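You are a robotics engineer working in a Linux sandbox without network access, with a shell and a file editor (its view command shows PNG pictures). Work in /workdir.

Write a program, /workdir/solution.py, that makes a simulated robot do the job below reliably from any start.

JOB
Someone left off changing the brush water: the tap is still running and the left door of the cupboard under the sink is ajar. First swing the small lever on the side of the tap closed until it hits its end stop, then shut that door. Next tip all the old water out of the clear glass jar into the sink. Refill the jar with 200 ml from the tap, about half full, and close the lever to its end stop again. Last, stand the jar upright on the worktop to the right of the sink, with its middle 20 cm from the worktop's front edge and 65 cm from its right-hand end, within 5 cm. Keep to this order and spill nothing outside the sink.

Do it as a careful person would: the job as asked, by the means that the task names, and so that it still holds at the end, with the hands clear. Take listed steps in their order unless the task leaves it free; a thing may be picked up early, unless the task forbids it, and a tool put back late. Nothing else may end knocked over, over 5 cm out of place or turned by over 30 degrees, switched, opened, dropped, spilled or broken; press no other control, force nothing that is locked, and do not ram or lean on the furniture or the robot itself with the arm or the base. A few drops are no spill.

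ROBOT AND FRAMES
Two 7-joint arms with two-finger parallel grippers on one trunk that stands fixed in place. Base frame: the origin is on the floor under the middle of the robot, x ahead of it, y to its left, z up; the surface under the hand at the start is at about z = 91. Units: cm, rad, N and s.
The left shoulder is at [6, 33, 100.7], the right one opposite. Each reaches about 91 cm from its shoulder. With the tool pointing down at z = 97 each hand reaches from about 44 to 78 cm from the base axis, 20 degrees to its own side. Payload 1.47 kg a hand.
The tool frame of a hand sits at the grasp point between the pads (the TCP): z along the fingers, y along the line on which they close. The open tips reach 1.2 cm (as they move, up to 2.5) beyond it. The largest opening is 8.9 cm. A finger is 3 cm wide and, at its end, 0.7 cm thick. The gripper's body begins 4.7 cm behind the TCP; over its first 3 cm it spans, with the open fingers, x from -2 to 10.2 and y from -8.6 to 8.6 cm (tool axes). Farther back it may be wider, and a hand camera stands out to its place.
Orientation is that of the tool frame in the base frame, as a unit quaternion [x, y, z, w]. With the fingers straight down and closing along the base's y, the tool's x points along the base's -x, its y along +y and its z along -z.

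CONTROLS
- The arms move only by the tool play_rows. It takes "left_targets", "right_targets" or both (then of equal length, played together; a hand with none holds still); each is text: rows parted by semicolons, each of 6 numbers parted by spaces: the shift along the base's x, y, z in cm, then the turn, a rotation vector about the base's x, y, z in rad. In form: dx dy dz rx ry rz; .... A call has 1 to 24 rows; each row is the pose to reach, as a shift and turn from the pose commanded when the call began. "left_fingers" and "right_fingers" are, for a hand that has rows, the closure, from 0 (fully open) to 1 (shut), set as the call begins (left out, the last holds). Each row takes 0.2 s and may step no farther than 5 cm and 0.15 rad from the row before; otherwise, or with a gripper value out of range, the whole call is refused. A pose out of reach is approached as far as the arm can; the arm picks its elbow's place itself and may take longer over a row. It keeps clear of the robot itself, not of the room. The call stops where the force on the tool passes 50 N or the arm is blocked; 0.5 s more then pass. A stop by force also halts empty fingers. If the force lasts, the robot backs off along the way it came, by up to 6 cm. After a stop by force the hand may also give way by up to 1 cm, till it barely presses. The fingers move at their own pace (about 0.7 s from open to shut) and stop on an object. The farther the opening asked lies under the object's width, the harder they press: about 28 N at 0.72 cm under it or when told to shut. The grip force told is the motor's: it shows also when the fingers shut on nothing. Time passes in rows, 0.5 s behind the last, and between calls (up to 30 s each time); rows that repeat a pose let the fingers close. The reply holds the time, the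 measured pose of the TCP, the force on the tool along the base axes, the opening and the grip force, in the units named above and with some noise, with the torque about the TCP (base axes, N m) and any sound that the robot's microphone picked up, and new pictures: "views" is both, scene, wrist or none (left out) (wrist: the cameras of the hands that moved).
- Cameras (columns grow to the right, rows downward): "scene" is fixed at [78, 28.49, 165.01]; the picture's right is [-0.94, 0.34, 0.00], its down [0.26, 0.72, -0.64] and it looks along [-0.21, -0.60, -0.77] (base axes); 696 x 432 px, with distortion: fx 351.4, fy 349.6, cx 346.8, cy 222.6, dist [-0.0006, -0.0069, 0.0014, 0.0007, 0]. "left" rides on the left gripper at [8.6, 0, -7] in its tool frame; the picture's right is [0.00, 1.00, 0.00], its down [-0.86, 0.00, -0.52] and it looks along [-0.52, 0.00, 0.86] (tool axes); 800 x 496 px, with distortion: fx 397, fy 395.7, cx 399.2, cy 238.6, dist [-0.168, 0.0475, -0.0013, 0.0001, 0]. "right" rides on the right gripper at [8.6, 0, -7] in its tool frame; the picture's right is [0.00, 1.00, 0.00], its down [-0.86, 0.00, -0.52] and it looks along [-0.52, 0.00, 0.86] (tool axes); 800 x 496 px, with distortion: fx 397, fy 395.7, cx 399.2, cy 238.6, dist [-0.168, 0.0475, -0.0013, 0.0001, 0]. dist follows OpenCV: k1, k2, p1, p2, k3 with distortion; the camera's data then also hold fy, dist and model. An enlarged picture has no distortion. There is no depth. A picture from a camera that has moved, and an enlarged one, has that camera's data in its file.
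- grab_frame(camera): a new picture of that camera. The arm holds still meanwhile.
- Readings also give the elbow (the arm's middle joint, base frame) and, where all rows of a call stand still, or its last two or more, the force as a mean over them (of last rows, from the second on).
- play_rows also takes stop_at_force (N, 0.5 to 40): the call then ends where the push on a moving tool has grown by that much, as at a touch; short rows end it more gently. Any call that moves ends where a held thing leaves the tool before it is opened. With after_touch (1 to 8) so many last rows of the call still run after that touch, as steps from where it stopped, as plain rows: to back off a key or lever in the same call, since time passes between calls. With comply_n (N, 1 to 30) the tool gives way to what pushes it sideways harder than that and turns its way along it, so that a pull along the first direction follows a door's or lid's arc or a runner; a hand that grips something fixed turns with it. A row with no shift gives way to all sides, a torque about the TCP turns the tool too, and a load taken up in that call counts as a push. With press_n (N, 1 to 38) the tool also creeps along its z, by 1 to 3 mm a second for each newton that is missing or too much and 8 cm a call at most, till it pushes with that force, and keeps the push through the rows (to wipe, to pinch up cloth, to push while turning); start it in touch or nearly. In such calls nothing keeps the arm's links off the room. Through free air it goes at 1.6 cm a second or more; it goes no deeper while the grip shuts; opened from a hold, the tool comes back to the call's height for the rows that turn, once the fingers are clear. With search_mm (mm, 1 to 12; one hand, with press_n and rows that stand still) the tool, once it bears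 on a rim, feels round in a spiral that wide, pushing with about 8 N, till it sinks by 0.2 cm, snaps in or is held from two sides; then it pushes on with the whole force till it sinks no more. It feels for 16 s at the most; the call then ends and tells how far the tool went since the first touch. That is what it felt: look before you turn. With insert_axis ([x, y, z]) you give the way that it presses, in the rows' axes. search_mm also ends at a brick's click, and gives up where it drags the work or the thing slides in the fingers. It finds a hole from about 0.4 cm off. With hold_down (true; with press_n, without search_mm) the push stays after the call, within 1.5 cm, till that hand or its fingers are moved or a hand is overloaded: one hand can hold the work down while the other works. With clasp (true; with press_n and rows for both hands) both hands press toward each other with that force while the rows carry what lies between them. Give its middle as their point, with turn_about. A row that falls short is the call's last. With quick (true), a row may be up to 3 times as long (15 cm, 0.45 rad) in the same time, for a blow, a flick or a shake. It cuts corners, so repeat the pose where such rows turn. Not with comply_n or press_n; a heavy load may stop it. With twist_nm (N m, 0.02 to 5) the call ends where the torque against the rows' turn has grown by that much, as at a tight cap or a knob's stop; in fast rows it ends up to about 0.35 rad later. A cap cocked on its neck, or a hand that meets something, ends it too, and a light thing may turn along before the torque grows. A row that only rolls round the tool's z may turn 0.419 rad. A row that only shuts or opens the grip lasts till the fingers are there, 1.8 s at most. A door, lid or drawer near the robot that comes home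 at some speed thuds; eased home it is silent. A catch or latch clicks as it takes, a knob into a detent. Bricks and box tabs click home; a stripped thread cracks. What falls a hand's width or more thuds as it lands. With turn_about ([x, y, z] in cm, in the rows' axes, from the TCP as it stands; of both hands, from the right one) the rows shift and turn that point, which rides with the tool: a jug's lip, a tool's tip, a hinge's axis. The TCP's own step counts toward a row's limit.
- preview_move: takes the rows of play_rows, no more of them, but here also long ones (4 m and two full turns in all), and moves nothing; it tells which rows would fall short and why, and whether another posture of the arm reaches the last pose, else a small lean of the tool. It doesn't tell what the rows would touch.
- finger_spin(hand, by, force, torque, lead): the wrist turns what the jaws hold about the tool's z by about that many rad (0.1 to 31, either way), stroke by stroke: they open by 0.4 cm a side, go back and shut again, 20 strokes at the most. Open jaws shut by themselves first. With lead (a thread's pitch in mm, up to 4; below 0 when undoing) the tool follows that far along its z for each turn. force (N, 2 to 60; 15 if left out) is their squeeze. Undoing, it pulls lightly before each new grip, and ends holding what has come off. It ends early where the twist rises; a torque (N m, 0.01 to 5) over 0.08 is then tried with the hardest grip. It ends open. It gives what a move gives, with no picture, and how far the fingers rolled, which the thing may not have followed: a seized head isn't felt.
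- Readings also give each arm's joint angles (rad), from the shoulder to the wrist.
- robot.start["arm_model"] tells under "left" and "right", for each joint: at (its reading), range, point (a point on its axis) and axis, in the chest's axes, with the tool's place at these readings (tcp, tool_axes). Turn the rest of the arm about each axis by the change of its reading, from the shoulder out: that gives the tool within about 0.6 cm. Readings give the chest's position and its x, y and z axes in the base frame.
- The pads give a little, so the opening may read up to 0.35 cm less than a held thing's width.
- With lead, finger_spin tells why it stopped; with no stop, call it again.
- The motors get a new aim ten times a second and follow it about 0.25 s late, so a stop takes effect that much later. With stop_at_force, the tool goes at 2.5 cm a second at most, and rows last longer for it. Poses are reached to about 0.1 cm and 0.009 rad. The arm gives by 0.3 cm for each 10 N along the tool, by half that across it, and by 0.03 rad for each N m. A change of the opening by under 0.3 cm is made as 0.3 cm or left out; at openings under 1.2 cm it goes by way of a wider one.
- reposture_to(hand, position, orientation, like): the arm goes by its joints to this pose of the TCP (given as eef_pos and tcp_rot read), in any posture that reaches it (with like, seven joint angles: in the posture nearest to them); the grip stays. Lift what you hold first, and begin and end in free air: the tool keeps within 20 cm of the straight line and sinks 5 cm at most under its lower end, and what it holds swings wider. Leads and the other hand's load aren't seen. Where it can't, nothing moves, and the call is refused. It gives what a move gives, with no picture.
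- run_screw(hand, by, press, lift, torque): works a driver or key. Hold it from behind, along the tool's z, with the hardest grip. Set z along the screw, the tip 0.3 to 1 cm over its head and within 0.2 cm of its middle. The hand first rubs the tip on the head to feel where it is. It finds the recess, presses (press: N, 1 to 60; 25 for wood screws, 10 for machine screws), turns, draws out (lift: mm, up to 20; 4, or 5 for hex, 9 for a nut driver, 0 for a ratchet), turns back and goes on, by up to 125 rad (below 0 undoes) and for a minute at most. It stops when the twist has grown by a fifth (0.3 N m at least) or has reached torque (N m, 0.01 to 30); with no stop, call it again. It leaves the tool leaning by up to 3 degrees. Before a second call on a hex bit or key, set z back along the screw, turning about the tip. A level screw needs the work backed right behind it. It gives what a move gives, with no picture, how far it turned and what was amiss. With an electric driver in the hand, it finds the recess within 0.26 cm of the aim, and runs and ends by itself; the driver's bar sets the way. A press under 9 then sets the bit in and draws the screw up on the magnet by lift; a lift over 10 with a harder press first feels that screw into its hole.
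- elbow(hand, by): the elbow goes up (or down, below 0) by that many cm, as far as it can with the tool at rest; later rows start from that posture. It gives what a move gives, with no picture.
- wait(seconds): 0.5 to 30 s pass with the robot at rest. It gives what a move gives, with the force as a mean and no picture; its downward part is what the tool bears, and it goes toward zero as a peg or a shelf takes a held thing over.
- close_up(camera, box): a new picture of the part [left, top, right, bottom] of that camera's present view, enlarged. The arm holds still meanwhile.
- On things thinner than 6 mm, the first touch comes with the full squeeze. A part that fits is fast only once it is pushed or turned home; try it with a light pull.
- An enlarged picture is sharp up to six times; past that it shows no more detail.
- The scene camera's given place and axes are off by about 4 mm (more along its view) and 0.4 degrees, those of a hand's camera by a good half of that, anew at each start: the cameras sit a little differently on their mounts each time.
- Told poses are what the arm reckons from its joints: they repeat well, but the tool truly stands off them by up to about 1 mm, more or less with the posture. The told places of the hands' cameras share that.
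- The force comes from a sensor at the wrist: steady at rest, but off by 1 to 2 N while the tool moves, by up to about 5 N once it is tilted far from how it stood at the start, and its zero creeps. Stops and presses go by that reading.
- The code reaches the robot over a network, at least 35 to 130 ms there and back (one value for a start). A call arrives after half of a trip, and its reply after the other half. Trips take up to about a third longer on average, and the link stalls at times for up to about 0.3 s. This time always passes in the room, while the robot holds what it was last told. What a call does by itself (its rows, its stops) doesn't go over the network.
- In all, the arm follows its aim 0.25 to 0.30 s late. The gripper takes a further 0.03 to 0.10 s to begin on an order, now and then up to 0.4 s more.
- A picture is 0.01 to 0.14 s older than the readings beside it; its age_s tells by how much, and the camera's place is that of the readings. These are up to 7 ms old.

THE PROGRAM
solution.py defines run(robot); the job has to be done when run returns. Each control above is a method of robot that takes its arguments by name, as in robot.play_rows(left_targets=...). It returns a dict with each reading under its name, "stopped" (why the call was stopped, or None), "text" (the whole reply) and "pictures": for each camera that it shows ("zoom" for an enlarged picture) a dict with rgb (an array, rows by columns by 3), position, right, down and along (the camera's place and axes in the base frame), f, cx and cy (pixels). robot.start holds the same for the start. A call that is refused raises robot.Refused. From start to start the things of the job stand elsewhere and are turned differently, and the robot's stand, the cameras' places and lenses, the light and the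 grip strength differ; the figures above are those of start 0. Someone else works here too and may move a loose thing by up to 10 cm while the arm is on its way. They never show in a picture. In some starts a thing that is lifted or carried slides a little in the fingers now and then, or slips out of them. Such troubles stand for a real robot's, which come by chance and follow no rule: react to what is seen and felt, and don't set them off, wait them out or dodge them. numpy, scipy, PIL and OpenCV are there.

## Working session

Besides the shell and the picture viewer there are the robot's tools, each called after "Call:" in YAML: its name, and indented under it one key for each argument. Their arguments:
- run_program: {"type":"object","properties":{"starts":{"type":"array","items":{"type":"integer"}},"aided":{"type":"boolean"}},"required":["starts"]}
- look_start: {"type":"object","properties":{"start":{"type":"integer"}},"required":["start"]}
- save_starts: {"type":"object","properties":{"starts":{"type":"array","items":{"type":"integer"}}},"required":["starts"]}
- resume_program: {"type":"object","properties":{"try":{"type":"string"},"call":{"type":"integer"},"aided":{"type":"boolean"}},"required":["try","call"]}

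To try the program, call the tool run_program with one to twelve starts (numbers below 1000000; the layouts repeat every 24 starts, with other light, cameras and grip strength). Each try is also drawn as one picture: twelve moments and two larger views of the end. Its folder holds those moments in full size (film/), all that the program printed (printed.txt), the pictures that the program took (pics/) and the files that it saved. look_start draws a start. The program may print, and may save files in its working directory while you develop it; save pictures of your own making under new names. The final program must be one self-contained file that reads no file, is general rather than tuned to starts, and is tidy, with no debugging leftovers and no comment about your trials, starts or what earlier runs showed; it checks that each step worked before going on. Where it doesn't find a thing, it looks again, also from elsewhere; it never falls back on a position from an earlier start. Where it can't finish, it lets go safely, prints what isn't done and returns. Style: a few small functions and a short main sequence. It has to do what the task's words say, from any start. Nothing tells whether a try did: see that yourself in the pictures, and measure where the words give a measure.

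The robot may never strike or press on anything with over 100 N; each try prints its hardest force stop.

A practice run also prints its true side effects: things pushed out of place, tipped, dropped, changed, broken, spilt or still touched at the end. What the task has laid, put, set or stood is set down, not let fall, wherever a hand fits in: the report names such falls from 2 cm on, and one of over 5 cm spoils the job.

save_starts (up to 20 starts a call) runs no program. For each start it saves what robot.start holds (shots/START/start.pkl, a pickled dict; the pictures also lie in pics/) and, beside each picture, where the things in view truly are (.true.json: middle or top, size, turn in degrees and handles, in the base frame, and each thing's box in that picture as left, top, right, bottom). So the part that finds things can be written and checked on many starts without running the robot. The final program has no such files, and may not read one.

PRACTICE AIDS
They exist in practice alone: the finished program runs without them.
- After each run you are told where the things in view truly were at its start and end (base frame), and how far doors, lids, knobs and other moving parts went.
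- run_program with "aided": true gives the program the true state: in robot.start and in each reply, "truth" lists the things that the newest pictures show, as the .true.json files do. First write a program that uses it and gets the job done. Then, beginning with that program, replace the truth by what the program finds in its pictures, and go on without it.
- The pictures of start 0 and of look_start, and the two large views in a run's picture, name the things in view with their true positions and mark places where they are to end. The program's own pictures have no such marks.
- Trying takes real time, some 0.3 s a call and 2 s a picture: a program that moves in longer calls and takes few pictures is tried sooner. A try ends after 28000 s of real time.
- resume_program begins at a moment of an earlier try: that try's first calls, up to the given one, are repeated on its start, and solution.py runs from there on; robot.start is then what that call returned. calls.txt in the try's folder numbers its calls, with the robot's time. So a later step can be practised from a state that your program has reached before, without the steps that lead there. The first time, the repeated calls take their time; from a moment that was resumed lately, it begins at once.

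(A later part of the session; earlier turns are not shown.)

```bash
cd /workdir && cat solution.py | head -420
```

```text
"""Changes the brush water: tap off, cupboard door shut, jar emptied, refilled and stood on the worktop.

Lengths are in cm, angles in degrees. Places are given in the counter's frame, which is found in the
pictures: from the middle of the sink, x runs to the right, y to the wall, and z is the height.
"""
import itertools
from collections import namedtuple
from contextlib import contextmanager

import cv2
import numpy as np
from scipy.ndimage import map_coordinates
from scipy.signal import find_peaks
from scipy.spatial.transform import Rotation

X, Y, UP = np.eye(3)

# The job.
WANTED_ML, FROM_FRONT, FROM_END = 200, 20, 65

# The build of the sink unit and of the jar.
WORKTOP, SINK_FLOOR, FRONT_EDGE = 91.0, 74.0, -31.6
BOWL = np.array([23.1, 18.4])
UNDER_SPOUT = np.array([0, 4.3, SINK_FLOOR])
LEVER_PIVOT = np.array([5.85, 23.3, 96.2])
DOOR_HINGE, DOOR_BOTTOM = np.array([-42.5, -27.6, 0]), 15.1
JAR_HEIGHT, JAR_BOTTOM, JAR_INSIDE, JAR_RIM, ML_PER_CM = 10.5, 1.2, 3.5, 3.42, 40

# The robot and its way of holding the jar.
SHOULDERS = {'left': np.array([6, 33, 100.7]), 'right': np.array([6, -33, 100.7])}
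ELBOW_UP = {'left': [0.35, -0.2, 0, 2.3, 0, 0.5, 0], 'right': [0, -1, 0, 2.4, 0, 1, 0]}
JAR_PITCH, GRIP_HEIGHT, HOVER, CLEARANCE = 55, 8.2, 7.0, 2.0
POURING_PLACE = np.array([5, -5, WORKTOP + CLEARANCE])

Jar = namedtuple('Jar', 'foot ml')


class Trouble(Exception):
    """A step cannot be finished."""


class Slipped(Exception):
    """The jar is no longer well held."""


# ---------------------------------------------------------------- geometry

def unit(v):
    return v / np.linalg.norm(v, axis=-1, keepdims=True)


def heading(degrees):
    """The level unit vectors at these angles from x."""
    angle = np.radians(degrees)[..., None]
    return np.cos(angle) * X + np.sin(angle) * Y


def azimuth(v):
    return np.degrees(np.arctan2(v[1], v[0]))


def turned(pose, centre, axis, degrees):
    turn = Rotation.from_rotvec(axis * np.radians(degrees))
    return centre + turn.apply(pose[0] - centre), turn * pose[1]


def in_bowl(point):
    return np.all(np.abs(point[..., :2]) < BOWL, axis=-1)


def outline(*edges):
    """Points along straight edges, each given as (from, to, bright side), and their normals."""
    return np.vstack([np.linspace(a, b, 30) for a, b, _ in edges]), np.repeat([e[2] for e in edges], 30, axis=0)


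RING = heading(np.arange(0, 360, 12))
SINK_OUTLINE = outline(([-BOWL[0], -14, WORKTOP], [-BOWL[0], 14, WORKTOP], -X),
                       ([BOWL[0], -14, WORKTOP], [BOWL[0], 14, WORKTOP], X),
                       ([-19, -BOWL[1] - 0.15, WORKTOP], [19, -BOWL[1] - 0.15, WORKTOP], -Y),
                       ([-19, BOWL[1] - 0.15, WORKTOP], [19, BOWL[1] - 0.15, WORKTOP], Y),
                       ([-40, FRONT_EDGE, WORKTOP], [60, FRONT_EDGE, WORKTOP], Y))
FINGERTIPS = outline(([1.3, 4.85, 1.42], [1.3, 5.25, 1.42], UP), ([1, 4.44, 1.12], [-1, 4.44, 1.12], -Y),
                     ([1.3, -4.85, 1.42], [1.3, -5.25, 1.42], UP), ([1, -4.44, 1.12], [-1, -4.44, 1.12], Y))


class Counter:
    """Where the counter's frame lies in the robot's base frame, and where its worktop ends."""

    def __init__(self):
        self.origin, self.turn, self.right_end = np.zeros(3), Rotation.identity(), None

    def correct(self, x, y, yaw=0.0):
        self.origin = self.origin + self.turn.apply([x, y, 0])
        self.turn = self.turn * Rotation.from_euler('z', yaw, degrees=True)

    def from_base(self, point):
        return self.turn.inv().apply(point - self.origin)


# ---------------------------------------------------------------- seeing

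class View:
    """A picture that is asked how places in the room look."""

    def __init__(self, picture, counter, mount_error=0.0):
        self.lens = picture
        self.eye = counter.from_base(picture['position']) + mount_error
        self.axes = counter.turn.inv().apply([picture['right'], picture['down'], picture['along']])
        colour = np.log(cv2.GaussianBlur(picture['rgb'].astype(np.float32), (0, 0), 0.8) + 10)
        bright, blue = colour.mean(axis=2), colour[..., 2] - colour[..., 0]
        self.layers = {'bright': bright, 'dry': bright - 2 * blue}

    def sample(self, points, layer='bright'):
        """The layer's values at the points; NaN where they are out of the picture."""
        lens, (k1, k2, p1, p2, k3) = self.lens, self.lens.get('dist', np.zeros(5))
        x, y, depth = np.moveaxis((points - self.eye) @ self.axes.T, -1, 0)
        depth = np.where(depth > 0.6 * np.hypot(x, y) + 0.1, depth, np.nan)
        x, y = x / depth, y / depth
        r2 = x * x + y * y
        bulge = 1 + r2 * (k1 + r2 * (k2 + r2 * k3))
        column = lens['cx'] + lens['f'] * (x * bulge + 2 * p1 * x * y + p2 * (r2 + 2 * x * x))
        row = lens['cy'] + lens.get('fy', lens['f']) * (y * bulge + 2 * p2 * x * y + p1 * (r2 + 2 * y * y))
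        return map_coordinates(self.layers[layer], np.nan_to_num([row, column], nan=-9), order=1, cval=np.nan)

    def edge(self, points, across, layer='bright', gain=2):
        """From -1 to 1: how much the layer rises across the points."""
        rise = self.sample(points + across, layer) - self.sample(points - across, layer)
        return np.nan_to_num(np.tanh(gain * rise))

    def streak(self, start, end):
        """From 0 to 1: how much the picture shows a thin shiny rod or jet between the two points."""
        side = unit(np.cross(end - start, start - self.eye))[..., None, None, :]
        band = np.linspace(start, end, 24, axis=-2)[..., None, :] + side * np.linspace(-0.7, 0.7, 15)[:, None]
        return np.abs(self.edge(band, 0.1 * side, gain=3).mean(axis=-2)).mean(axis=-1)

    def rim(self, feet):
        """Up to 1: how much the picture shows the dark rim of the jar, standing at each of these places."""
        middle = feet[..., None, :] + JAR_HEIGHT * UP
        inside, glass, outside = (self.sample(middle + (JAR_RIM + off) * RING) for off in (-0.42, 0, 0.42))
        return np.nan_to_num(np.tanh(2 * (np.minimum(inside, outside) - glass))).mean(axis=-1)


def best(candidates, scores):
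    return candidates[scores.argmax()], scores.max()


def grid(*ranges):
    return np.array(list(itertools.product(*ranges)), float)


def refine(score, guess, reach):
    """Searches from coarse to fine; score(candidates, spacing) rates each candidate."""
    offsets = grid(*[np.linspace(-r, r, 7) if r else [0] for r in reach])
    for zoom in 2.5 ** np.arange(5):
        guess, quality = best(guess + offsets / zoom, score(guess + offsets / zoom, reach[0] / 3 / zoom))
    return guess, quality


def search_sink(views):
    """The x, y and yaw at which the outline of the sink best fits the pictures, and how well."""
    places = grid(range(-60, 200), range(-160, 130), [WORKTOP]).reshape(260, 290, 3)
    slopes = [sum(view.edge(places, 1.2 * axis) for view in views) for axis in (X, Y)]
    fits = []
    for yaw in range(-180, 1, 2):
        points, normals = map(Rotation.from_euler('z', yaw, degrees=True).apply, SINK_OUTLINE)
        kernels = np.zeros((141, 141, 3), np.float32)
        np.add.at(kernels, tuple(np.round(points[:, :2].T + 70).astype(int)), normals / len(points))
        scores = sum(cv2.filter2D(slope, -1, kernels[..., i].copy()) for i, slope in enumerate(slopes))
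        place, quality = best(places.reshape(-1, 3), scores)
        fits.append(((place[0], place[1], yaw), quality))
    return max(fits, key=lambda fit: fit[1])


def fit_sink(view):
    """The small x, y and yaw by which the sink is seen off its supposed place, and the quality of the fit."""
    def score(candidates, spacing):
        right, inward = heading(candidates[:, 2:]), heading(candidates[:, 2:] + 90)
        points, normals = (p[:, :1] * right + p[:, 1:2] * inward + p[:, 2:] * UP for p in SINK_OUTLINE)
        return view.edge(points + (candidates * [1, 1, 0])[:, None], normals * max(spacing, 0.12)).mean(axis=1)
    return refine(score, 0, [2.5, 2.5, 3.5])


def fit_fingertips(view, hand):
    """By how much the hand's camera sits off its told place (tool axes), and the quality of the fit."""
    points, normals = hand.pos + hand.rot.apply(FINGERTIPS[0]), hand.rot.apply(FINGERTIPS[1])

    def score(errors, spacing):
        seen = points - hand.rot.apply(errors)[:, None]
        return view.edge(seen, normals * max(spacing / 2, 0.03), gain=1).mean(axis=1)
    return refine(score, 0, [0.6, 0.6, 0.6])


def lever_rod(degrees):
    """The direction of the lever, which stands upright when shut and leans a little to the right."""
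    angle = np.radians(degrees)[..., None]
    return np.cos(angle) * UP - np.sin(angle) * Y + 0.065 * X


def see_lever(views):
    angles = np.arange(0, 46.0)
    root, tip = (LEVER_PIVOT + length * lever_rod(angles) for length in (3, 10))
    angle, quality = best(angles, np.mean([view.streak(root, tip) for view in views], axis=0))
    return angle if quality > 0.2 else None


def see_stream(view):
    return view.streak(UNDER_SPOUT + 14 * UP, UNDER_SPOUT + 30 * UP) > 0.15


def see_door(view):
    """The angle of the door, by its lower edge against the floor."""
    candidates = grid(np.arange(-5, 45, 0.5), np.arange(-2, 0.5, 0.25))
    along, inward = heading(-candidates[:, :1]), heading(90 - candidates[:, :1])
    edge = DOOR_HINGE + DOOR_BOTTOM * UP + along * np.linspace(2, 41, 40)[:, None] + inward * candidates[:, 1:, None]
    (angle, _), quality = best(candidates, view.edge(edge, 0.4 * inward).mean(axis=1))
    return angle if quality > 0.35 else None


def see_worktop_end(view):
    ends = np.arange(40, 180, 0.25)
    edges = grid(ends, FRONT_EDGE + np.linspace(1.5, 16, 30), [WORKTOP]).reshape(len(ends), -1, 3)
    end, quality = best(ends, view.edge(edges, -0.5 * X).mean(axis=1))
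    return end if quality > 0.7 else None


def see_jar(view):
    """The foot of the jar, if it stands in view on the worktop or in the sink."""
    span = np.arange(-30, 30, 0.3)
    feet = grid(view.eye[0] + span, view.eye[1] + span, [WORKTOP])
    feet = feet[feet[:, 1] > FRONT_EDGE]
    feet[in_bowl(feet), 2] = SINK_FLOOR
    foot, quality = best(feet, view.rim(feet))
    return refine(lambda near, _: view.rim(near), foot, [0.3, 0.3, 0])[0] if quality > 0.3 else None


def see_water(view, foot):
    """The millilitres in the jar, by the highest line on its wall below which it is darker and bluer."""
    wall = heading(azimuth(foot - view.eye) + np.linspace(-120, 120, 48))
    levels = np.arange(JAR_BOTTOM, JAR_HEIGHT - 1, 0.02)
    arcs = foot + levels[:, None, None] * UP + JAR_INSIDE * wall
    scores = view.edge(arcs, 0.12 * wall, 'dry', gain=1.5).mean(axis=1)
    lines = levels[find_peaks(scores, height=0.23, prominence=0.1)[0]]
    depth = max(lines, default=0) - JAR_BOTTOM
    return depth * ML_PER_CM if depth > 0.7 else 0.0


# ---------------------------------------------------------------- moving

class Hand:
    """One arm with its camera; poses are pairs of a point and a rotation in the counter's frame."""

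    def __init__(self, robot, side, counter):
        self.robot, self.side, self.counter = robot, side, counter
        self.reply, self.mount_error = robot.start, np.zeros(3)

    @property
    def pos(self):
        return self.counter.from_base(np.array(self.reply[self.side + '_eef_pos']))

    @property
    def rot(self):
        return self.counter.turn.inv() * Rotation.from_quat(self.reply[self.side + '_tcp_rot'])

    @property
    def gap(self):
        return self.reply[self.side + '_finger_gap']

    def ahead(self, point):
        return unit((point - self.counter.from_base(SHOULDERS[self.side])) * [1, 1, 0])

    def pose(self, point, pitch=JAR_PITCH):
        """Faces away from the shoulder with the camera on top, which keeps the elbow high."""
        point = np.array(point, float)
        return point, Rotation.from_euler('ZYZ', [azimuth(self.ahead(point)), 90 + pitch, 180], degrees=True)

    def look(self):
        picture = self.robot.grab_frame(camera=self.side)['pictures'][self.side]
        return View(picture, self.counter, self.rot.apply(self.mount_error))

    def play(self, poses, fingers=None, **options):
        """Plays one row for each pose; returns why the arm stopped, if it did."""
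        to_base = self.counter.turn.apply
        rows = [(*to_base(point - self.pos), *to_base((rot * self.rot.inv()).as_rotvec())) for point, rot in poses]
        options[self.side + '_targets'] = '; '.join(' '.join(f'{value:.4f}' for value in row) for row in rows)
        if fingers is not None:
            options[self.side + '_fingers'] = fingers
        self.reply = self.robot.play_rows(**options)
        return self.reply['stopped']

    def go(self, *way, step=3.5, turn=0.12, **options):
        """Follows straight lines through the poses; returns why the arm stopped, if it did."""
        poses = [(self.pos, self.rot)]
        for point, rot in way:
            start, facing = poses[-1]
            shift, swing = point - start, (rot * facing.inv()).as_rotvec()
            count = int(max(np.linalg.norm(shift) / step, np.linalg.norm(swing) / turn)) + 1
            shares = np.arange(1, count + 1) / count
            poses += [(start + share * shift, Rotation.from_rotvec(share * swing) * facing) for share in shares]
        for first in range(1, len(poses), 24):
            if self.play(poses[first:first + 24], **options):
                break
        return self.reply['stopped']

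    def move(self, *way, **options):
        """Goes through free air, where any stop is a fault."""
        stopped = self.go(*way, **options)
        if stopped or np.linalg.norm(self.pos - way[-1][0]) > 1.5:
            raise Trouble(f'the {self.side} hand did not get through: {stopped or "out of reach"}')

    def unfold(self, pose):
        """Takes the pose in the elbow-up posture."""
        self.reply = self.robot.reposture_to(
            hand=self.side, position=(self.counter.origin + self.counter.turn.apply(pose[0])).tolist(),
            orientation=(self.counter.turn * pose[1]).as_quat().tolist(), like=ELBOW_UP[self.side])
        self.move(pose)

    def grip(self, closure, **options):
        self.play([(self.pos, self.rot)] * 5, fingers=closure, **options)

    def back_off(self):
        self.grip(0.6 if self.gap < 6 else 0)
        self.go((self.pos - 8 * self.rot.apply(UP), self.rot), stop_at_force=10)


def travel(hand, pose):
    """Moves the empty hand, passing in front of the spout on the way into and out of the sink."""
    gate = [hand.pose([8, -8, 106]), hand.pose([7, -6, 95])]
    starts_low, ends_low = hand.pos[2] < 96, pose[0][2] < 96
    hand.move(*([] if starts_low == ends_low else gate if ends_low else gate[::-1]), pose, fingers=0)


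def look_for(see, hand, poses, name):
    """Looks from one pose after the other until see(view) finds the thing."""
    for pose in poses:
        hand.move(pose)
        found = see(hand.look())
        if found is not None:
            return found
    raise Trouble(f'{name} was not found')


# ---------------------------------------------------------------- the counter

def find_counter(hand):
    """Finds the sink in all cameras, then measures its place from close by."""
    pictures = hand.robot.start['pictures']
    for shift in ([0, 0, 8], [8, 8, 0], [0, -16, 0], None):
        fit, quality = search_sink([View(picture, hand.counter) for picture in pictures.values()])
        if quality > 1.1:
            break
        if shift is None:
            raise Trouble('the sink was not found')
        hand.move((hand.pos + shift, hand.rot))
        pictures = {name: hand.robot.grab_frame(camera=name)['pictures'][name] for name in pictures}
    hand.counter.correct(*fit)
    hand.unfold(hand.pose([35, -22, 122]))

    def measure(view):
        error, clear = fit_fingertips(view, hand)
        view.eye += hand.rot.apply(error)
        offset, quality = fit_sink(view)
        return (error, offset) if clear > 0.25 and quality > 0.28 else None
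    lookouts = [hand.pose([x, y, 124], 46) for x, y in ((15, -13), (19, -11), (12, -17))]
    hand.mount_error, offset = look_for(measure, hand, lookouts, 'the outline of the sink')
    hand.counter.correct(*offset)


def measure_worktop(hand):
    lookouts = [hand.pose([x, -26, 124], 30) for x in (70, 60, 80)]
    hand.counter.right_end = look_for(see_worktop_end, hand, lookouts, 'the end of the worktop')


# ---------------------------------------------------------------- the tap

def lever_pose(hand, angle, back=0.0):
    """The fingertips on both sides of the lever near its end, or that far short of it."""
    point, rot = hand.pose(LEVER_PIVOT + 8.6 * lever_rod(angle), 28)
    along = rot.apply(UP)
    across = unit(np.cross(along, lever_rod(angle)))
    return point - (1.3 + back) * along, Rotation.from_matrix(np.c_[np.cross(across, along), across, along])


def way_to_lever(hand):
    """From above the sink to just in front of the lever, to the right of the stream."""
    point = lever_pose(hand, 0)[0]
    return [hand.pose([15, -13, 124], 46), hand.pose(point - 22 * hand.ahead(point) + 6 * UP, 30),
            hand.pose(point - 15 * hand.ahead(point) + 0.5 * UP, 18)]


def grip_lever(hand, angle):
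    """Closes the fingers on the lever, letting it centre the hand; tells whether they hold it."""
    point, rot = lever_pose(hand, angle)
    hand.move(lever_pose(hand, angle, back=5), fingers=0.6)
    if hand.go((point, rot), step=1.5, stop_at_force=6):
        return False
    hand.grip(1, comply_n=2)
    if not 0.7 < hand.gap < 1.8:
        return False
    across = rot.apply(Y)
    hand.counter.correct(*across[:2] * ((hand.pos - point) @ across))
    return True


def leave_lever(hand):
    """Lets go and backs away; tells whether the water is seen to have stopped."""
    hand.grip(0.6)
    hand.move((hand.pos - 5 * hand.rot.apply(UP), hand.rot), *way_to_lever(hand)[::-1])
    return not see_stream(hand.look())


def close_tap(hand):
    """Done once the hand has felt the end stop and the stream is gone."""
    for x in (19, 22, 17):
        hand.move(hand.pose([x, 10, 120], 35))
        from_above = hand.look()
        hand.move(hand.pose([19, 0, 112], 30), *way_to_lever(hand)[1:], fingers=0.6)
        angle = see_lever([from_above, hand.look()])
        if angle is None:
            hand.move(*way_to_lever(hand)[1::-1])
            continue
```

```bash
cd /workdir && sed -n 420,650p solution.py
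```

```text
            continue
        at_stop = False
        if grip_lever(hand, angle):
            hand.go(*[lever_pose(hand, a) for a in np.arange(angle, min(angle - 1, 5), -3)])
            at_stop = hand.play([lever_pose(hand, min(angle, 6) - 0.7 * i) for i in range(24)], stop_at_force=10)
        if leave_lever(hand) and at_stop:
            return
    raise Trouble('the lever could not be brought to its end stop')


def run_tap(hand, ml):
    """Opens the lever for as long as that much water takes, and swings it back to its end stop."""
    angle = np.clip(4 + ml / 5, 10, 24)
    seconds = ml / (2.15 * (angle - 4))
    travel(hand, hand.pose([10, -8, 106]))
    hand.move(*way_to_lever(hand)[1:], fingers=0.6)
    at_stop = False
    if grip_lever(hand, 0):
        shut = hand.pos, hand.rot
        opening = [*np.linspace(0, angle, 5)[1:], *[angle] * int(np.clip(round((seconds - 1) / 0.2), 0, 20))]
        hand.play([turned(shut, LEVER_PIVOT, X, a) for a in opening])
        hand.go(turned(shut, LEVER_PIVOT, X, 1.5), turn=0.11)
        at_stop = hand.go(*[turned(shut, LEVER_PIVOT, X, a) for a in np.arange(1, -7, -0.7)], stop_at_force=10)
    if not (leave_lever(hand) and at_stop):
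        close_tap(hand)


# ---------------------------------------------------------------- the door

def door_pose(hand, angle):
    """The shut fingertips at the door's face, well clear of its handle."""
    tip, rot = hand.pose(DOOR_HINGE + 68 * UP + 28 * heading(-angle) - heading(90 - angle), 25)
    return tip - 2.5 * rot.apply(UP), rot


def shut_door(hand):
    """Eases the door home with the fingertips; done once it is seen shut with the hand away."""
    lookouts = [hand.pose([x, y, 100], 50) for x, y in ((-22, -55), (-26, -58), (-18, -58))]
    hand.unfold(lookouts[0])
    angle = look_for(see_door, hand, lookouts, 'the cupboard door')
    for _ in range(3):
        hand.move(door_pose(hand, angle + 15), door_pose(hand, angle + 6), fingers=1)
        hand.go(*[door_pose(hand, a) for a in np.linspace(angle, -4, 6)], step=1, stop_at_force=6)
        hand.move(door_pose(hand, 30))
        angle = look_for(see_door, hand, lookouts, 'the cupboard door')
        if abs(angle) < 3:
            return
    raise Trouble('the cupboard door does not stay shut')


# ---------------------------------------------------------------- the jar

def is_cramped(foot):
    """Whether the jar stands so close behind a wall of the sink that the hand must come from above."""
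    return in_bowl(foot) and min(BOWL[0] - foot[0], BOWL[1] + foot[1]) < 11.5


def find_jar(hand):
    """Ends with the open hand over the jar, once it is seen to stand where the hand expected it."""
    lookouts = [[38, -18, 122], [48, -10, 122], [8, -8, 106], [30, 0, 122], [60, -20, 122], [10, -14, 122]]
    for lookout in [None] + lookouts:
        if lookout:
            travel(hand, hand.pose(lookout))
        for _ in range(6):
            view = hand.look()
            foot = see_jar(view)
            if foot is None:
                break
            hover = hand.pose(foot + (GRIP_HEIGHT + HOVER) * UP, 80 if is_cramped(foot) else JAR_PITCH)
            if np.linalg.norm(hover[0] - hand.pos) > 0.8 or (hover[1] * hand.rot.inv()).magnitude() > 0.1:
                travel(hand, hover)
            elif is_cramped(foot):
                with putting_down(hand):
                    pick_up(hand, foot)
            else:
                return Jar(foot, see_water(view, foot))
    raise Trouble('the jar was not found standing')


def check_seat(hand, slack=1.2):
    """How high up the fingers are on the jar; Slipped unless it sits between them as it should."""
    offsets = grid(np.arange(-1.5, 1.5, 0.06), np.arange(-4, 1, 0.06)) @ [hand.ahead(hand.pos), UP]
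    offset, quality = best(offsets, hand.look().rim(hand.pos + offsets - (GRIP_HEIGHT + 0.4) * UP))
    if hand.gap < 6 or quality < 0.2 or np.linalg.norm(offset) > slack:
        raise Slipped
    return GRIP_HEIGHT - offset[2]


def pick_up(hand, foot):
    if hand.go((foot + GRIP_HEIGHT * UP, hand.rot), step=1, stop_at_force=4):
        raise Slipped
    if not is_cramped(foot):
        check_seat(hand, slack=0.8)
    hand.grip(1)
    hand.go((hand.pos + CLEARANCE * UP, hand.rot), step=1)


def carry(hand, place):
    """Brings the foot of the jar to the place: low over the worktop, up or down only in the middle of the sink."""
    shaft = [POURING_PLACE, POURING_PLACE * [1, 1, 0] + (SINK_FLOOR + 3) * UP]
    starts_low, ends_low = hand.pos[2] < WORKTOP, place[2] < WORKTOP
    height = check_seat(hand)
    for corner in ([] if starts_low == ends_low else shaft if ends_low else shaft[::-1]) + [place]:
        start = hand.pos - height * UP
        guard = {'stop_at_force': 4} if min(start[2], corner[2]) > WORKTOP else {}
        for foot in np.linspace(start, corner, int(np.linalg.norm(corner - start) / 12) + 2)[1:]:
            if hand.go(hand.pose(foot + height * UP), step=2, **guard):
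                raise Slipped
            height = check_seat(hand)


def tip_out(hand):
    """Turns the jar sideways past the level, since forward it would swivel between the pads."""
    upright = hand.pos, hand.rot

    def tipped(angle):
        point, rot = turned(upright, upright[0], -hand.ahead(upright[0]), angle)
        return point + np.interp(angle, [70, 115], [0, 5]) * UP, rot
    stopped = hand.go(tipped(35)) or hand.go(tipped(70), tipped(115), turn=0.06)
    if not stopped:
        hand.reply = hand.robot.wait(seconds=3)
        hand.go(tipped(70))
    hand.go(upright)
    if stopped:
        raise Slipped


def nearest_stand(point):
    """The nearest place that is flat enough for the jar and roomy enough for the hand."""
    if in_bowl(point):
        return np.array([*np.clip(point[:2], -6, 6), SINK_FLOOR])
    return np.array([max(point[0], BOWL[0] + 8.5), point[1], WORKTOP])


@contextmanager
def putting_down(hand):
    """However the handling of the jar ends, stands it down and lifts the open hand off it."""
    try:
        yield
    except Slipped:
        print('The jar is not where the fingers should have it; looking for it again.')
    finally:
        grip_point = nearest_stand(hand.pos) + GRIP_HEIGHT * UP
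        if 6 < hand.gap < 8.3:
            hand.go(([*grip_point[:2], hand.pos[2]], hand.rot), step=1)
            hand.go((grip_point - 1.5 * UP, hand.rot), step=0.4, stop_at_force=4)
            hand.grip(0)
        hand.move(([*hand.pos[:2], max(hand.pos[2], grip_point[2] + HOVER)], hand.rot))
        hand.grip(0)


def move_jar(hand, jar, place):
    with putting_down(hand):
        pick_up(hand, jar.foot)
        carry(hand, place + CLEARANCE * UP)


def empty_jar(hand):
    """Done once the jar has been tipped out and is seen standing empty."""
    tipped = False
    for _ in range(8):
        jar = find_jar(hand)
        if tipped and jar.ml == 0:
            return
        with putting_down(hand):
            pick_up(hand, jar.foot)
            carry(hand, POURING_PLACE)
            tip_out(hand)
            tipped = True
            carry(hand, UNDER_SPOUT + CLEARANCE * UP)
    raise Trouble('the jar could not be emptied')


def fill_jar(hand):
    """Tops the jar up if a little is missing; if it holds too much or the filling went wrong, begins anew."""
    has_run = False
    for _ in range(10):
        jar = find_jar(hand)
        if abs(jar.ml - WANTED_ML) < 15:
            return
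        if jar.ml > WANTED_ML or (has_run and jar.ml < 0.7 * WANTED_ML):
            empty_jar(hand)
            has_run = False
        elif np.linalg.norm(jar.foot - UNDER_SPOUT) > 1.2:
            move_jar(hand, jar, UNDER_SPOUT)
        else:
            run_tap(hand, WANTED_ML - jar.ml)
            has_run = True
    raise Trouble('the jar could not be filled to the mark')


def stand_jar(hand):
    """Done once the jar is seen standing free at its place."""
    goal = np.array([hand.counter.right_end - FROM_END, FRONT_EDGE + FROM_FRONT, WORKTOP])
    for _ in range(10):
        jar = find_jar(hand)
        distance = np.linalg.norm(jar.foot - goal)
        if in_bowl(jar.foot) and abs(jar.ml - WANTED_ML) > 20:
            fill_jar(hand)
        elif distance > 1.5:
            move_jar(hand, jar, goal)
        else:
            travel(hand, hand.pose(goal + 30 * UP))
            print(f'The jar holds about {jar.ml:.0f} ml and stands {distance:.1f} cm from its place.')
            return
    raise Trouble('the jar could not be stood at its place')


# ---------------------------------------------------------------- the job

def run(robot):
    counter = Counter()
    right, left = Hand(robot, 'right', counter), Hand(robot, 'left', counter)
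    steps = [('find the sink', find_counter, right),
             ('close the tap', close_tap, right),
             ('shut the cupboard door', shut_door, left),
             ('measure the worktop', measure_worktop, right),
             ('empty the jar', empty_jar, right),
             ('refill the jar', fill_jar, right),
             ('stand the jar on the worktop', stand_jar, right)]
    for done, (_, step, hand) in enumerate(steps):
        try:
            step(hand)
        except (Trouble, robot.Refused) as trouble:
            print(f'Stopped: {trouble}. Not done: {", ".join(name for name, *_ in steps[done:])}.')
            hand.back_off()
            return
```

View /workdir/runs/031_start77/film.png

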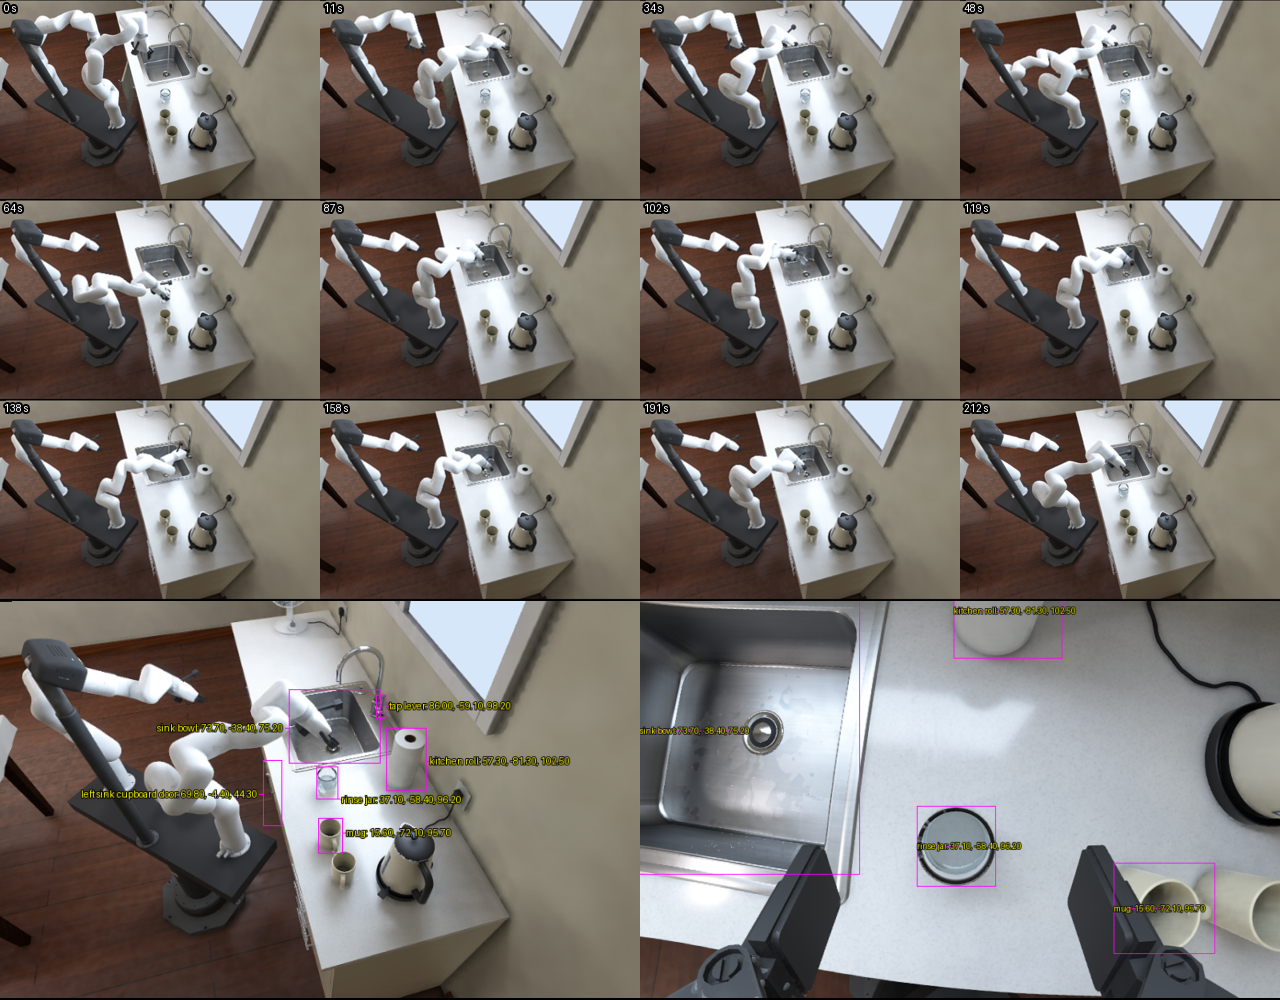

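View /workdir/runs/031_start79/film.png

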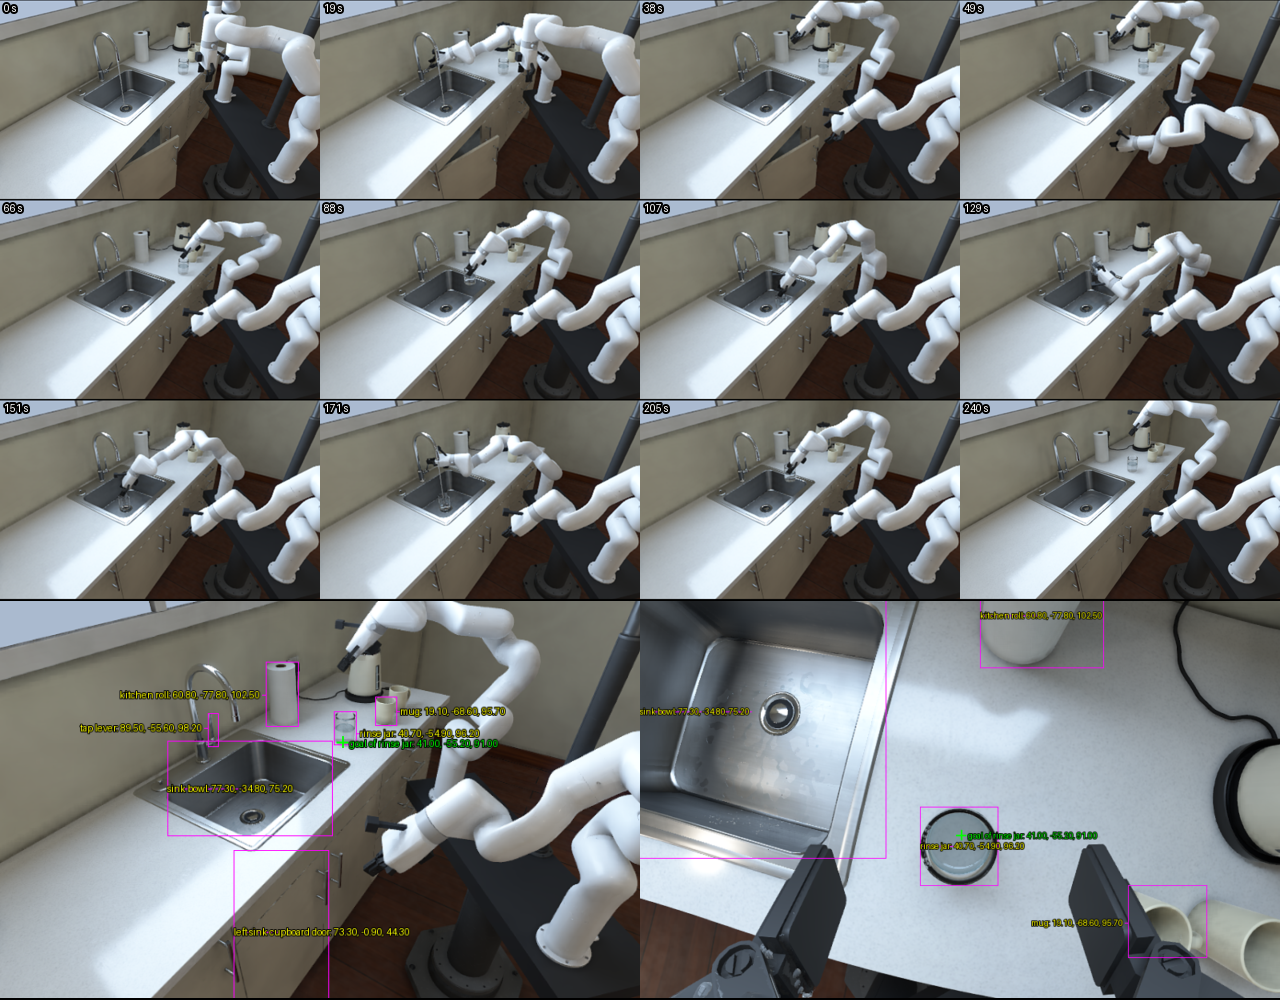

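View /workdir/runs/031_start86/film.png

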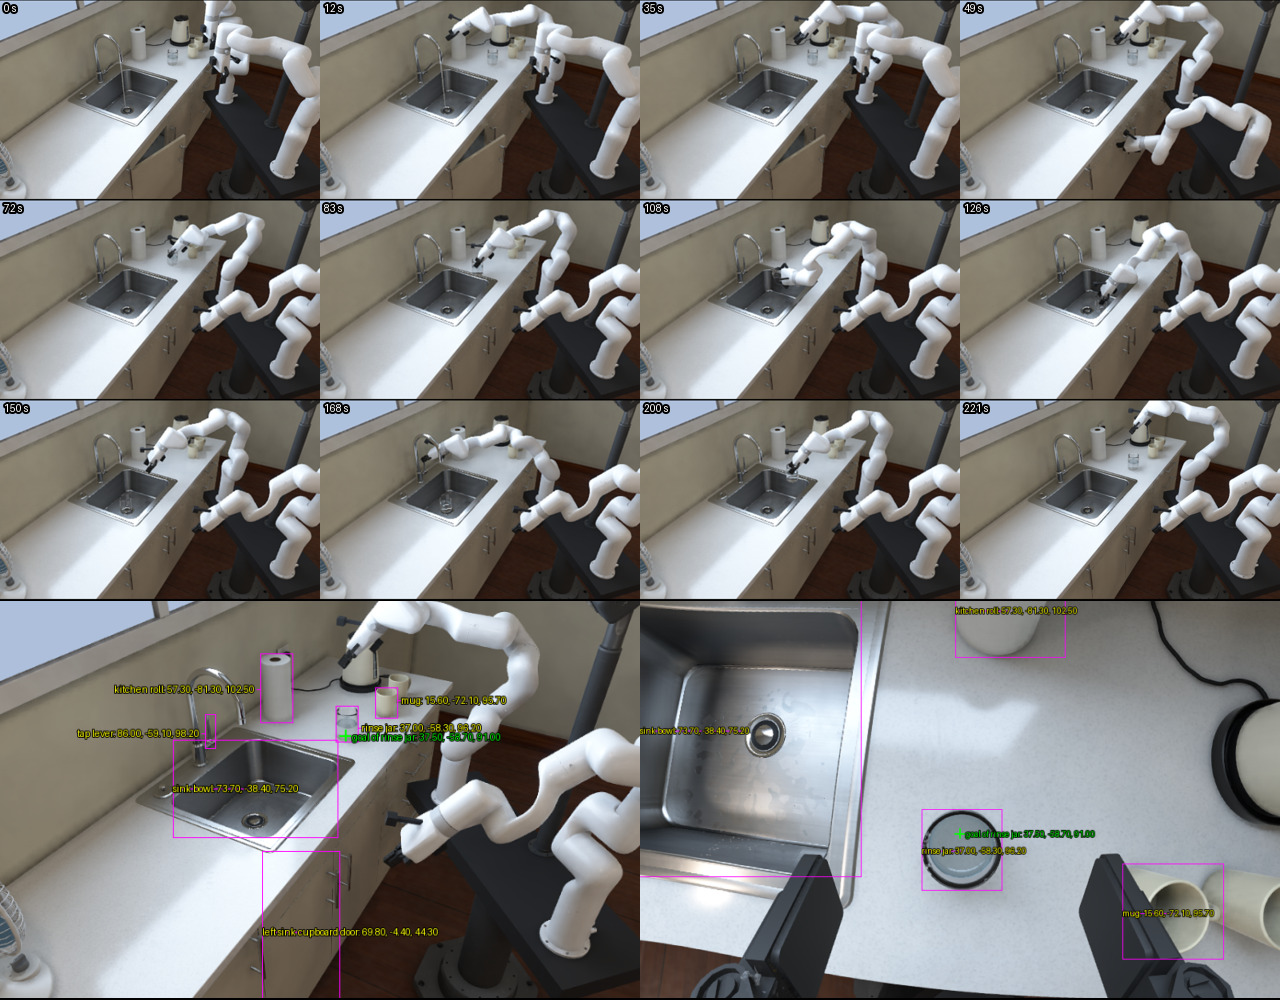

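```bash
cd /workdir && cut -c1-170 runs/031_start79/calls.txt | sed -n 25,140p
```

```text
25 53.9 s grab_frame
26 58.8 s play_rows
27 58.9 s grab_frame
28 59.0 s grab_frame
29 63.2 s play_rows
30 63.3 s grab_frame
31 65.6 s play_rows
32 65.7 s grab_frame
33 69.9 s play_rows
34 70.0 s grab_frame
35 72.0 s play_rows
36 73.2 s play_rows
37 73.6 s grab_frame
38 78.2 s play_rows
39 78.3 s grab_frame
40 83.1 s play_rows
41 83.2 s grab_frame
42 87.8 s play_rows
43 87.9 s grab_frame
44 90.5 s play_rows
45 95.9 s play_rows
46 101.6 s play_rows
47 103.4 s play_rows
48 105.2 s play_rows
49 106.9 s play_rows
50 107.0 s grab_frame
51 111.3 s play_rows
52 111.4 s grab_frame
53 113.6 s play_rows
54 114.8 s play_rows
55 114.9 s grab_frame
56 115.9 s play_rows
57 116.0 s grab_frame
58 117.7 s play_rows
59 117.8 s grab_frame
60 119.5 s play_rows
61 119.6 s grab_frame
62 120.5 s play_rows
63 120.7 s grab_frame
64 122.9 s play_rows
65 128.5 s play_rows
66 130.2 s play_rows
67 133.8 s wait
68 135.8 s play_rows
69 138.7 s play_rows
70 138.8 s grab_frame
71 139.8 s play_rows
72 139.9 s grab_frame
73 141.4 s play_rows
74 141.5 s grab_frame
75 143.1 s play_rows
76 143.2 s grab_frame
77 145.1 s play_rows
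78 145.2 s grab_frame
79 146.2 s play_rows
80 148.4 s play_rows
81 150.2 s play_rows
82 151.4 s play_rows
83 153.0 s play_rows
84 153.2 s grab_frame
85 154.3 s grab_frame
86 157.8 s play_rows
87 160.3 s play_rows
88 161.7 s play_rows
89 164.3 s play_rows
90 166.4 s play_rows
91 171.4 s play_rows
92 172.9 s play_rows
93 175.1 s play_rows
94 176.9 s play_rows
95 181.0 s play_rows
96 181.1 s grab_frame
97 181.2 s grab_frame
98 185.4 s play_rows
99 185.5 s grab_frame
100 186.2 s grab_frame
101 190.3 s play_rows
102 190.4 s grab_frame
103 192.5 s play_rows
104 193.8 s play_rows
105 193.9 s grab_frame
106 195.8 s play_rows
107 195.9 s grab_frame
108 197.6 s play_rows
109 197.7 s grab_frame
110 199.4 s play_rows
111 199.6 s grab_frame
112 205.0 s play_rows
113 205.1 s grab_frame
114 210.6 s play_rows
115 210.7 s grab_frame
116 212.2 s play_rows
117 214.1 s play_rows
118 215.9 s play_rows
119 217.0 s play_rows
120 218.6 s play_rows
121 218.7 s grab_frame
122 222.8 s play_rows
123 222.9 s grab_frame
124 224.8 s play_rows
125 226.1 s play_rows
126 226.2 s grab_frame
127 230.3 s play_rows
128 230.4 s grab_frame
129 231.3 s play_rows
130 233.2 s play_rows
131 235.1 s play_rows
132 236.1 s play_rows
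133 237.8 s play_rows
134 237.9 s grab_frame
135 240.2 s play_rows
```

```bash
cd /workdir && for s in 77 79 86; do echo == $s; ls runs/031_start$s/pics | grep png | tr '\n' ' '; echo; awk '{printf "%s:%s:%s ", $1,$2,substr($4,1,1)}' runs/031_start$s/calls.txt; echo; done; cat mont.py
```

```text
== 77
000_left.png 000_right.png 000_scene.png 005_right.png 008_right.png 010_right.png 021_right.png 025_left.png 032_left.png 035_right.png 036_right.png 038_right.png 041_right.png 044_right.png 047_right.png 049_right.png 052_right.png 055_right.png 064_right.png 066_right.png 069_right.png 071_right.png 073_right.png 081_right.png 082_right.png 096_right.png 097_right.png 099_right.png 100_right.png 103_right.png 106_right.png 108_right.png 115_right.png 117_right.png 120_right.png 123_right.png 125_right.png 127_right.png 129_right.png 132_right.png 134_right.png 137_right.png 143_right.png 
1:5.2:r 2:6.1:p 3:8.3:p 4:8.4:g 5:10.9:p 6:11.0:g 7:14.6:p 8:14.7:g 9:17.4:p 10:20.1:p 11:22.1:p 12:25.2:p 13:27.9:p 14:29.7:p 15:33.7:p 16:33.8:g 17:36.8:r 18:37.7:p 19:38.5:p 20:38.6:g 21:41.7:p 22:47.9:p 23:49.5:p 24:52.3:p 25:52.4:g 26:56.5:p 27:56.6:g 28:56.8:g 29:60.1:p 30:60.2:g 31:64.4:p 32:64.5:g 33:66.4:p 34:67.7:p 35:67.8:g 36:72.6:p 37:72.7:g 38:77.6:p 39:77.7:g 40:82.5:p 41:82.6:g 42:87.5:p 43:87.5:g 44:89.5:p 45:95.1:p 46:95.9:p 47:99.5:w 48:101.7:p 49:104.5:p 50:104.6:g 51:105.6:p 52:105.7:g 53:107.4:p 54:107.5:g 55:110.0:p 56:110.2:g 57:112.1:p 58:112.2:g 59:113.2:p 60:115.5:p 61:117.4:p 62:119.2:p 63:120.9:p 64:121.0:g 65:121.7:g 66:125.0:p 67:127.0:p 68:128.6:p 69:131.3:p 70:133.3:p 71:138.4:p 72:139.8:p 73:142.0:p 74:144.7:p 75:148.5:p 76:148.6:g 77:148.7:g 78:152.7:p 79:152.8:g 80:153.7:g 81:158.1:p 82:158.2:g 83:160.1:p 84:162.2:p 85:162.2:g 86:164.8:p 87:164.9:g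 88:165.8:p 89:167.1:p 90:168.9:p 91:170.0:p 92:171.6:p 93:171.7:g 94:173.3:p 95:173.4:g 96:177.4:p 97:177.5:g 98:179.4:p 99:180.7:p 100:180.8:g 101:181.9:p 102:182.0:g 103:183.7:p 104:183.8:g 105:185.3:p 106:185.4:g 107:190.9:p 108:191.1:g 109:196.5:p 110:196.6:g 111:202.1:p 112:202.2:g 113:203.2:p 114:205.1:p 115:206.9:p 116:208.0:p 117:209.7:p 118:209.7:g 119:211.9:p 
== 79
000_left.png 000_right.png 000_scene.png 005_right.png 008_right.png 010_right.png 021_right.png 026_left.png 034_left.png 036_right.png 038_right.png 040_right.png 043_right.png 045_right.png 049_right.png 052_right.png 054_right.png 057_right.png 066_right.png 069_right.png 073_right.png 075_right.png 077_right.png 079_right.png 082_right.png 091_right.png 093_right.png 095_right.png 098_right.png 100_right.png 107_right.png 108_right.png 122_right.png 123_right.png 125_right.png 126_right.png 128_right.png 132_right.png 134_right.png 136_right.png 138_right.png 141_right.png 143_right.png 150_right.png 152_right.png 155_right.png 158_right.png 164_right.png 
1:5.1:r 2:6.0:p 3:8.8:p 4:8.9:g 5:12.1:p 6:12.2:g 7:14.7:p 8:14.8:g 9:16.7:p 10:19.5:p 11:21.5:p 12:24.5:p 13:27.2:p 14:30.1:p 15:33.8:p 16:33.9:g 17:37.5:r 18:38.4:p 19:39.2:p 20:39.3:g 21:42.6:p 22:48.8:p 23:50.4:p 24:53.8:p 25:53.9:g 26:58.8:p 27:58.9:g 28:59.0:g 29:63.2:p 30:63.3:g 31:65.6:p 32:65.7:g 33:69.9:p 34:70.0:g 35:72.0:p 36:73.2:p 37:73.6:g 38:78.2:p 39:78.3:g 40:83.1:p 41:83.2:g 42:87.8:p 43:87.9:g 44:90.5:p 45:95.9:p 46:101.6:p 47:103.4:p 48:105.2:p 49:106.9:p 50:107.0:g 51:111.3:p 52:111.4:g 53:113.6:p 54:114.8:p 55:114.9:g 56:115.9:p 57:116.0:g 58:117.7:p 59:117.8:g 60:119.5:p 61:119.6:g 62:120.5:p 63:120.7:g 64:122.9:p 65:128.5:p 66:130.2:p 67:133.8:w 68:135.8:p 69:138.7:p 70:138.8:g 71:139.8:p 72:139.9:g 73:141.4:p 74:141.5:g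 75:143.1:p 76:143.2:g 77:145.1:p 78:145.2:g 79:146.2:p 80:148.4:p 81:150.2:p 82:151.4:p 83:153.0:p 84:153.2:g 85:154.3:g 86:157.8:p 87:160.3:p 88:161.7:p 89:164.3:p 90:166.4:p 91:171.4:p 92:172.9:p 93:175.1:p 94:176.9:p 95:181.0:p 96:181.1:g 97:181.2:g 98:185.4:p 99:185.5:g 100:186.2:g 101:190.3:p 102:190.4:g 103:192.5:p 104:193.8:p 105:193.9:g 106:195.8:p 107:195.9:g 108:197.6:p 109:197.7:g 110:199.4:p 111:199.6:g 112:205.0:p 113:205.1:g 114:210.6:p 115:210.7:g 116:212.2:p 117:214.1:p 118:215.9:p 119:217.0:p 120:218.6:p 121:218.7:g 122:222.8:p 123:222.9:g 124:224.8:p 125:226.1:p 126:226.2:g 127:230.3:p 128:230.4:g 129:231.3:p 130:233.2:p 131:235.1:p 132:236.1:p 133:237.8:p 134:237.9:g 135:240.2:p 
== 86
000_left.png 000_right.png 000_scene.png 005_right.png 008_right.png 010_right.png 021_right.png 025_left.png 032_left.png 035_right.png 036_right.png 038_right.png 041_right.png 043_right.png 047_right.png 050_right.png 052_right.png 055_right.png 058_right.png 067_right.png 076_right.png 077_right.png 080_right.png 083_right.png 085_right.png 092_right.png 106_right.png 107_right.png 110_right.png 111_right.png 113_right.png 117_right.png 119_right.png 121_right.png 123_right.png 126_right.png 128_right.png 131_right.png 137_right.png 
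1:5.5:r 2:6.3:p 3:9.3:p 4:9.5:g 5:12.5:p 6:12.6:g 7:15.2:p 8:15.3:g 9:17.9:p 10:20.5:p 11:22.6:p 12:25.6:p 13:28.6:p 14:30.4:p 15:34.8:p 16:34.9:g 17:38.0:r 18:38.8:p 19:39.7:p 20:39.8:g 21:43.0:p 22:49.4:p 23:51.0:p 24:54.0:p 25:54.1:g 26:58.2:p 27:58.3:g 28:58.5:g 29:62.4:p 30:62.5:g 31:65.7:p 32:65.8:g 33:69.9:p 34:70.0:g 35:71.9:p 36:73.2:p 37:73.3:g 38:78.2:p 39:78.3:g 40:83.2:p 41:83.3:g 42:88.2:p 43:88.3:g 44:93.2:p 45:93.4:g 46:95.3:p 47:100.8:p 48:101.7:p 49:105.2:w 50:108.1:p 51:111.0:p 52:111.1:g 53:112.0:p 54:118.3:p 55:123.9:p 56:125.7:p 57:126.8:p 58:128.4:p 59:128.5:g 60:129.2:g 61:133.7:p 62:133.8:g 63:136.0:p 64:137.2:p 65:137.3:g 66:139.3:p 67:139.4:g 68:140.3:p 69:142.4:p 70:144.3:p 71:145.3:p 72:147.0:p 73:147.1:g 74:150.2:p 75:152.4:p 76:154.1:p 77:156.7:p 78:158.7:p 79:163.9:p 80:165.3:p 81:167.5:p 82:169.6:p 83:174.1:p 84:174.2:g 85:174.3:g 86:179.1:p 87:179.2:g 88:179.9:g 89:184.1:p 90:184.2:g 91:187.2:p 92:188.6:p 93:188.7:g 94:190.7:p 95:190.8:g 96:192.3:p 97:192.4:g 98:194.0:p 99:194.1:g 100:199.6:p 101:199.8:g 102:205.2:p 103:205.3:g 104:210.8:p 105:210.9:g 106:211.9:p 107:214.0:p 108:215.8:p 109:216.9:p 110:218.5:p 111:218.6:g 112:220.8:p 
import sys,cv2,numpy as np
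out,cols,w=sys.argv[1],int(sys.argv[2]),int(sys.argv[3])
ims=[cv2.imread(f) for f in sys.argv[4:]]
h=int(w*0.62)
def fit(i,f):
    s=min(w/i.shape[1],h/i.shape[0]); j=cv2.resize(i,None,fx=s,fy=s,interpolation=cv2.INTER_AREA if s<1 else cv2.INTER_CUBIC)[:h,:w]
    o=np.zeros((h,w,3),np.uint8); o[:j.shape[0],:j.shape[1]]=j
    cv2.putText(o,'/'.join(f.replace('/pics','').split('/')[-2:])[:40],(3,12),0,0.4,(0,255,255),1); return o
ims=[fit(i,f) for i,f in zip(ims,sys.argv[4:])]
while len(ims)%cols: ims.append(np.zeros_like(ims[0]))
cv2.imwrite(out,np.vstack([np.hstack(ims[i:i+cols]) for i in range(0,len(ims),cols)]))
```

```bash
cd /workdir && a=runs/031_start77/pics; b=runs/031_start79/pics; c=runs/031_start86/pics; python3 mont.py /tmp/regrips.png 4 400 $a/103_right.png $a/106_right.png $a/108_right.png $a/115_right.png $b/049_right.png $b/054_right.png $b/057_right.png $b/066_right.png $b/138_right.png $b/141_right.png $b/143_right.png $b/150_right.png $c/058_right.png $c/067_right.png $c/076_right.png $c/077_right.png
```

```text
(no output)
```

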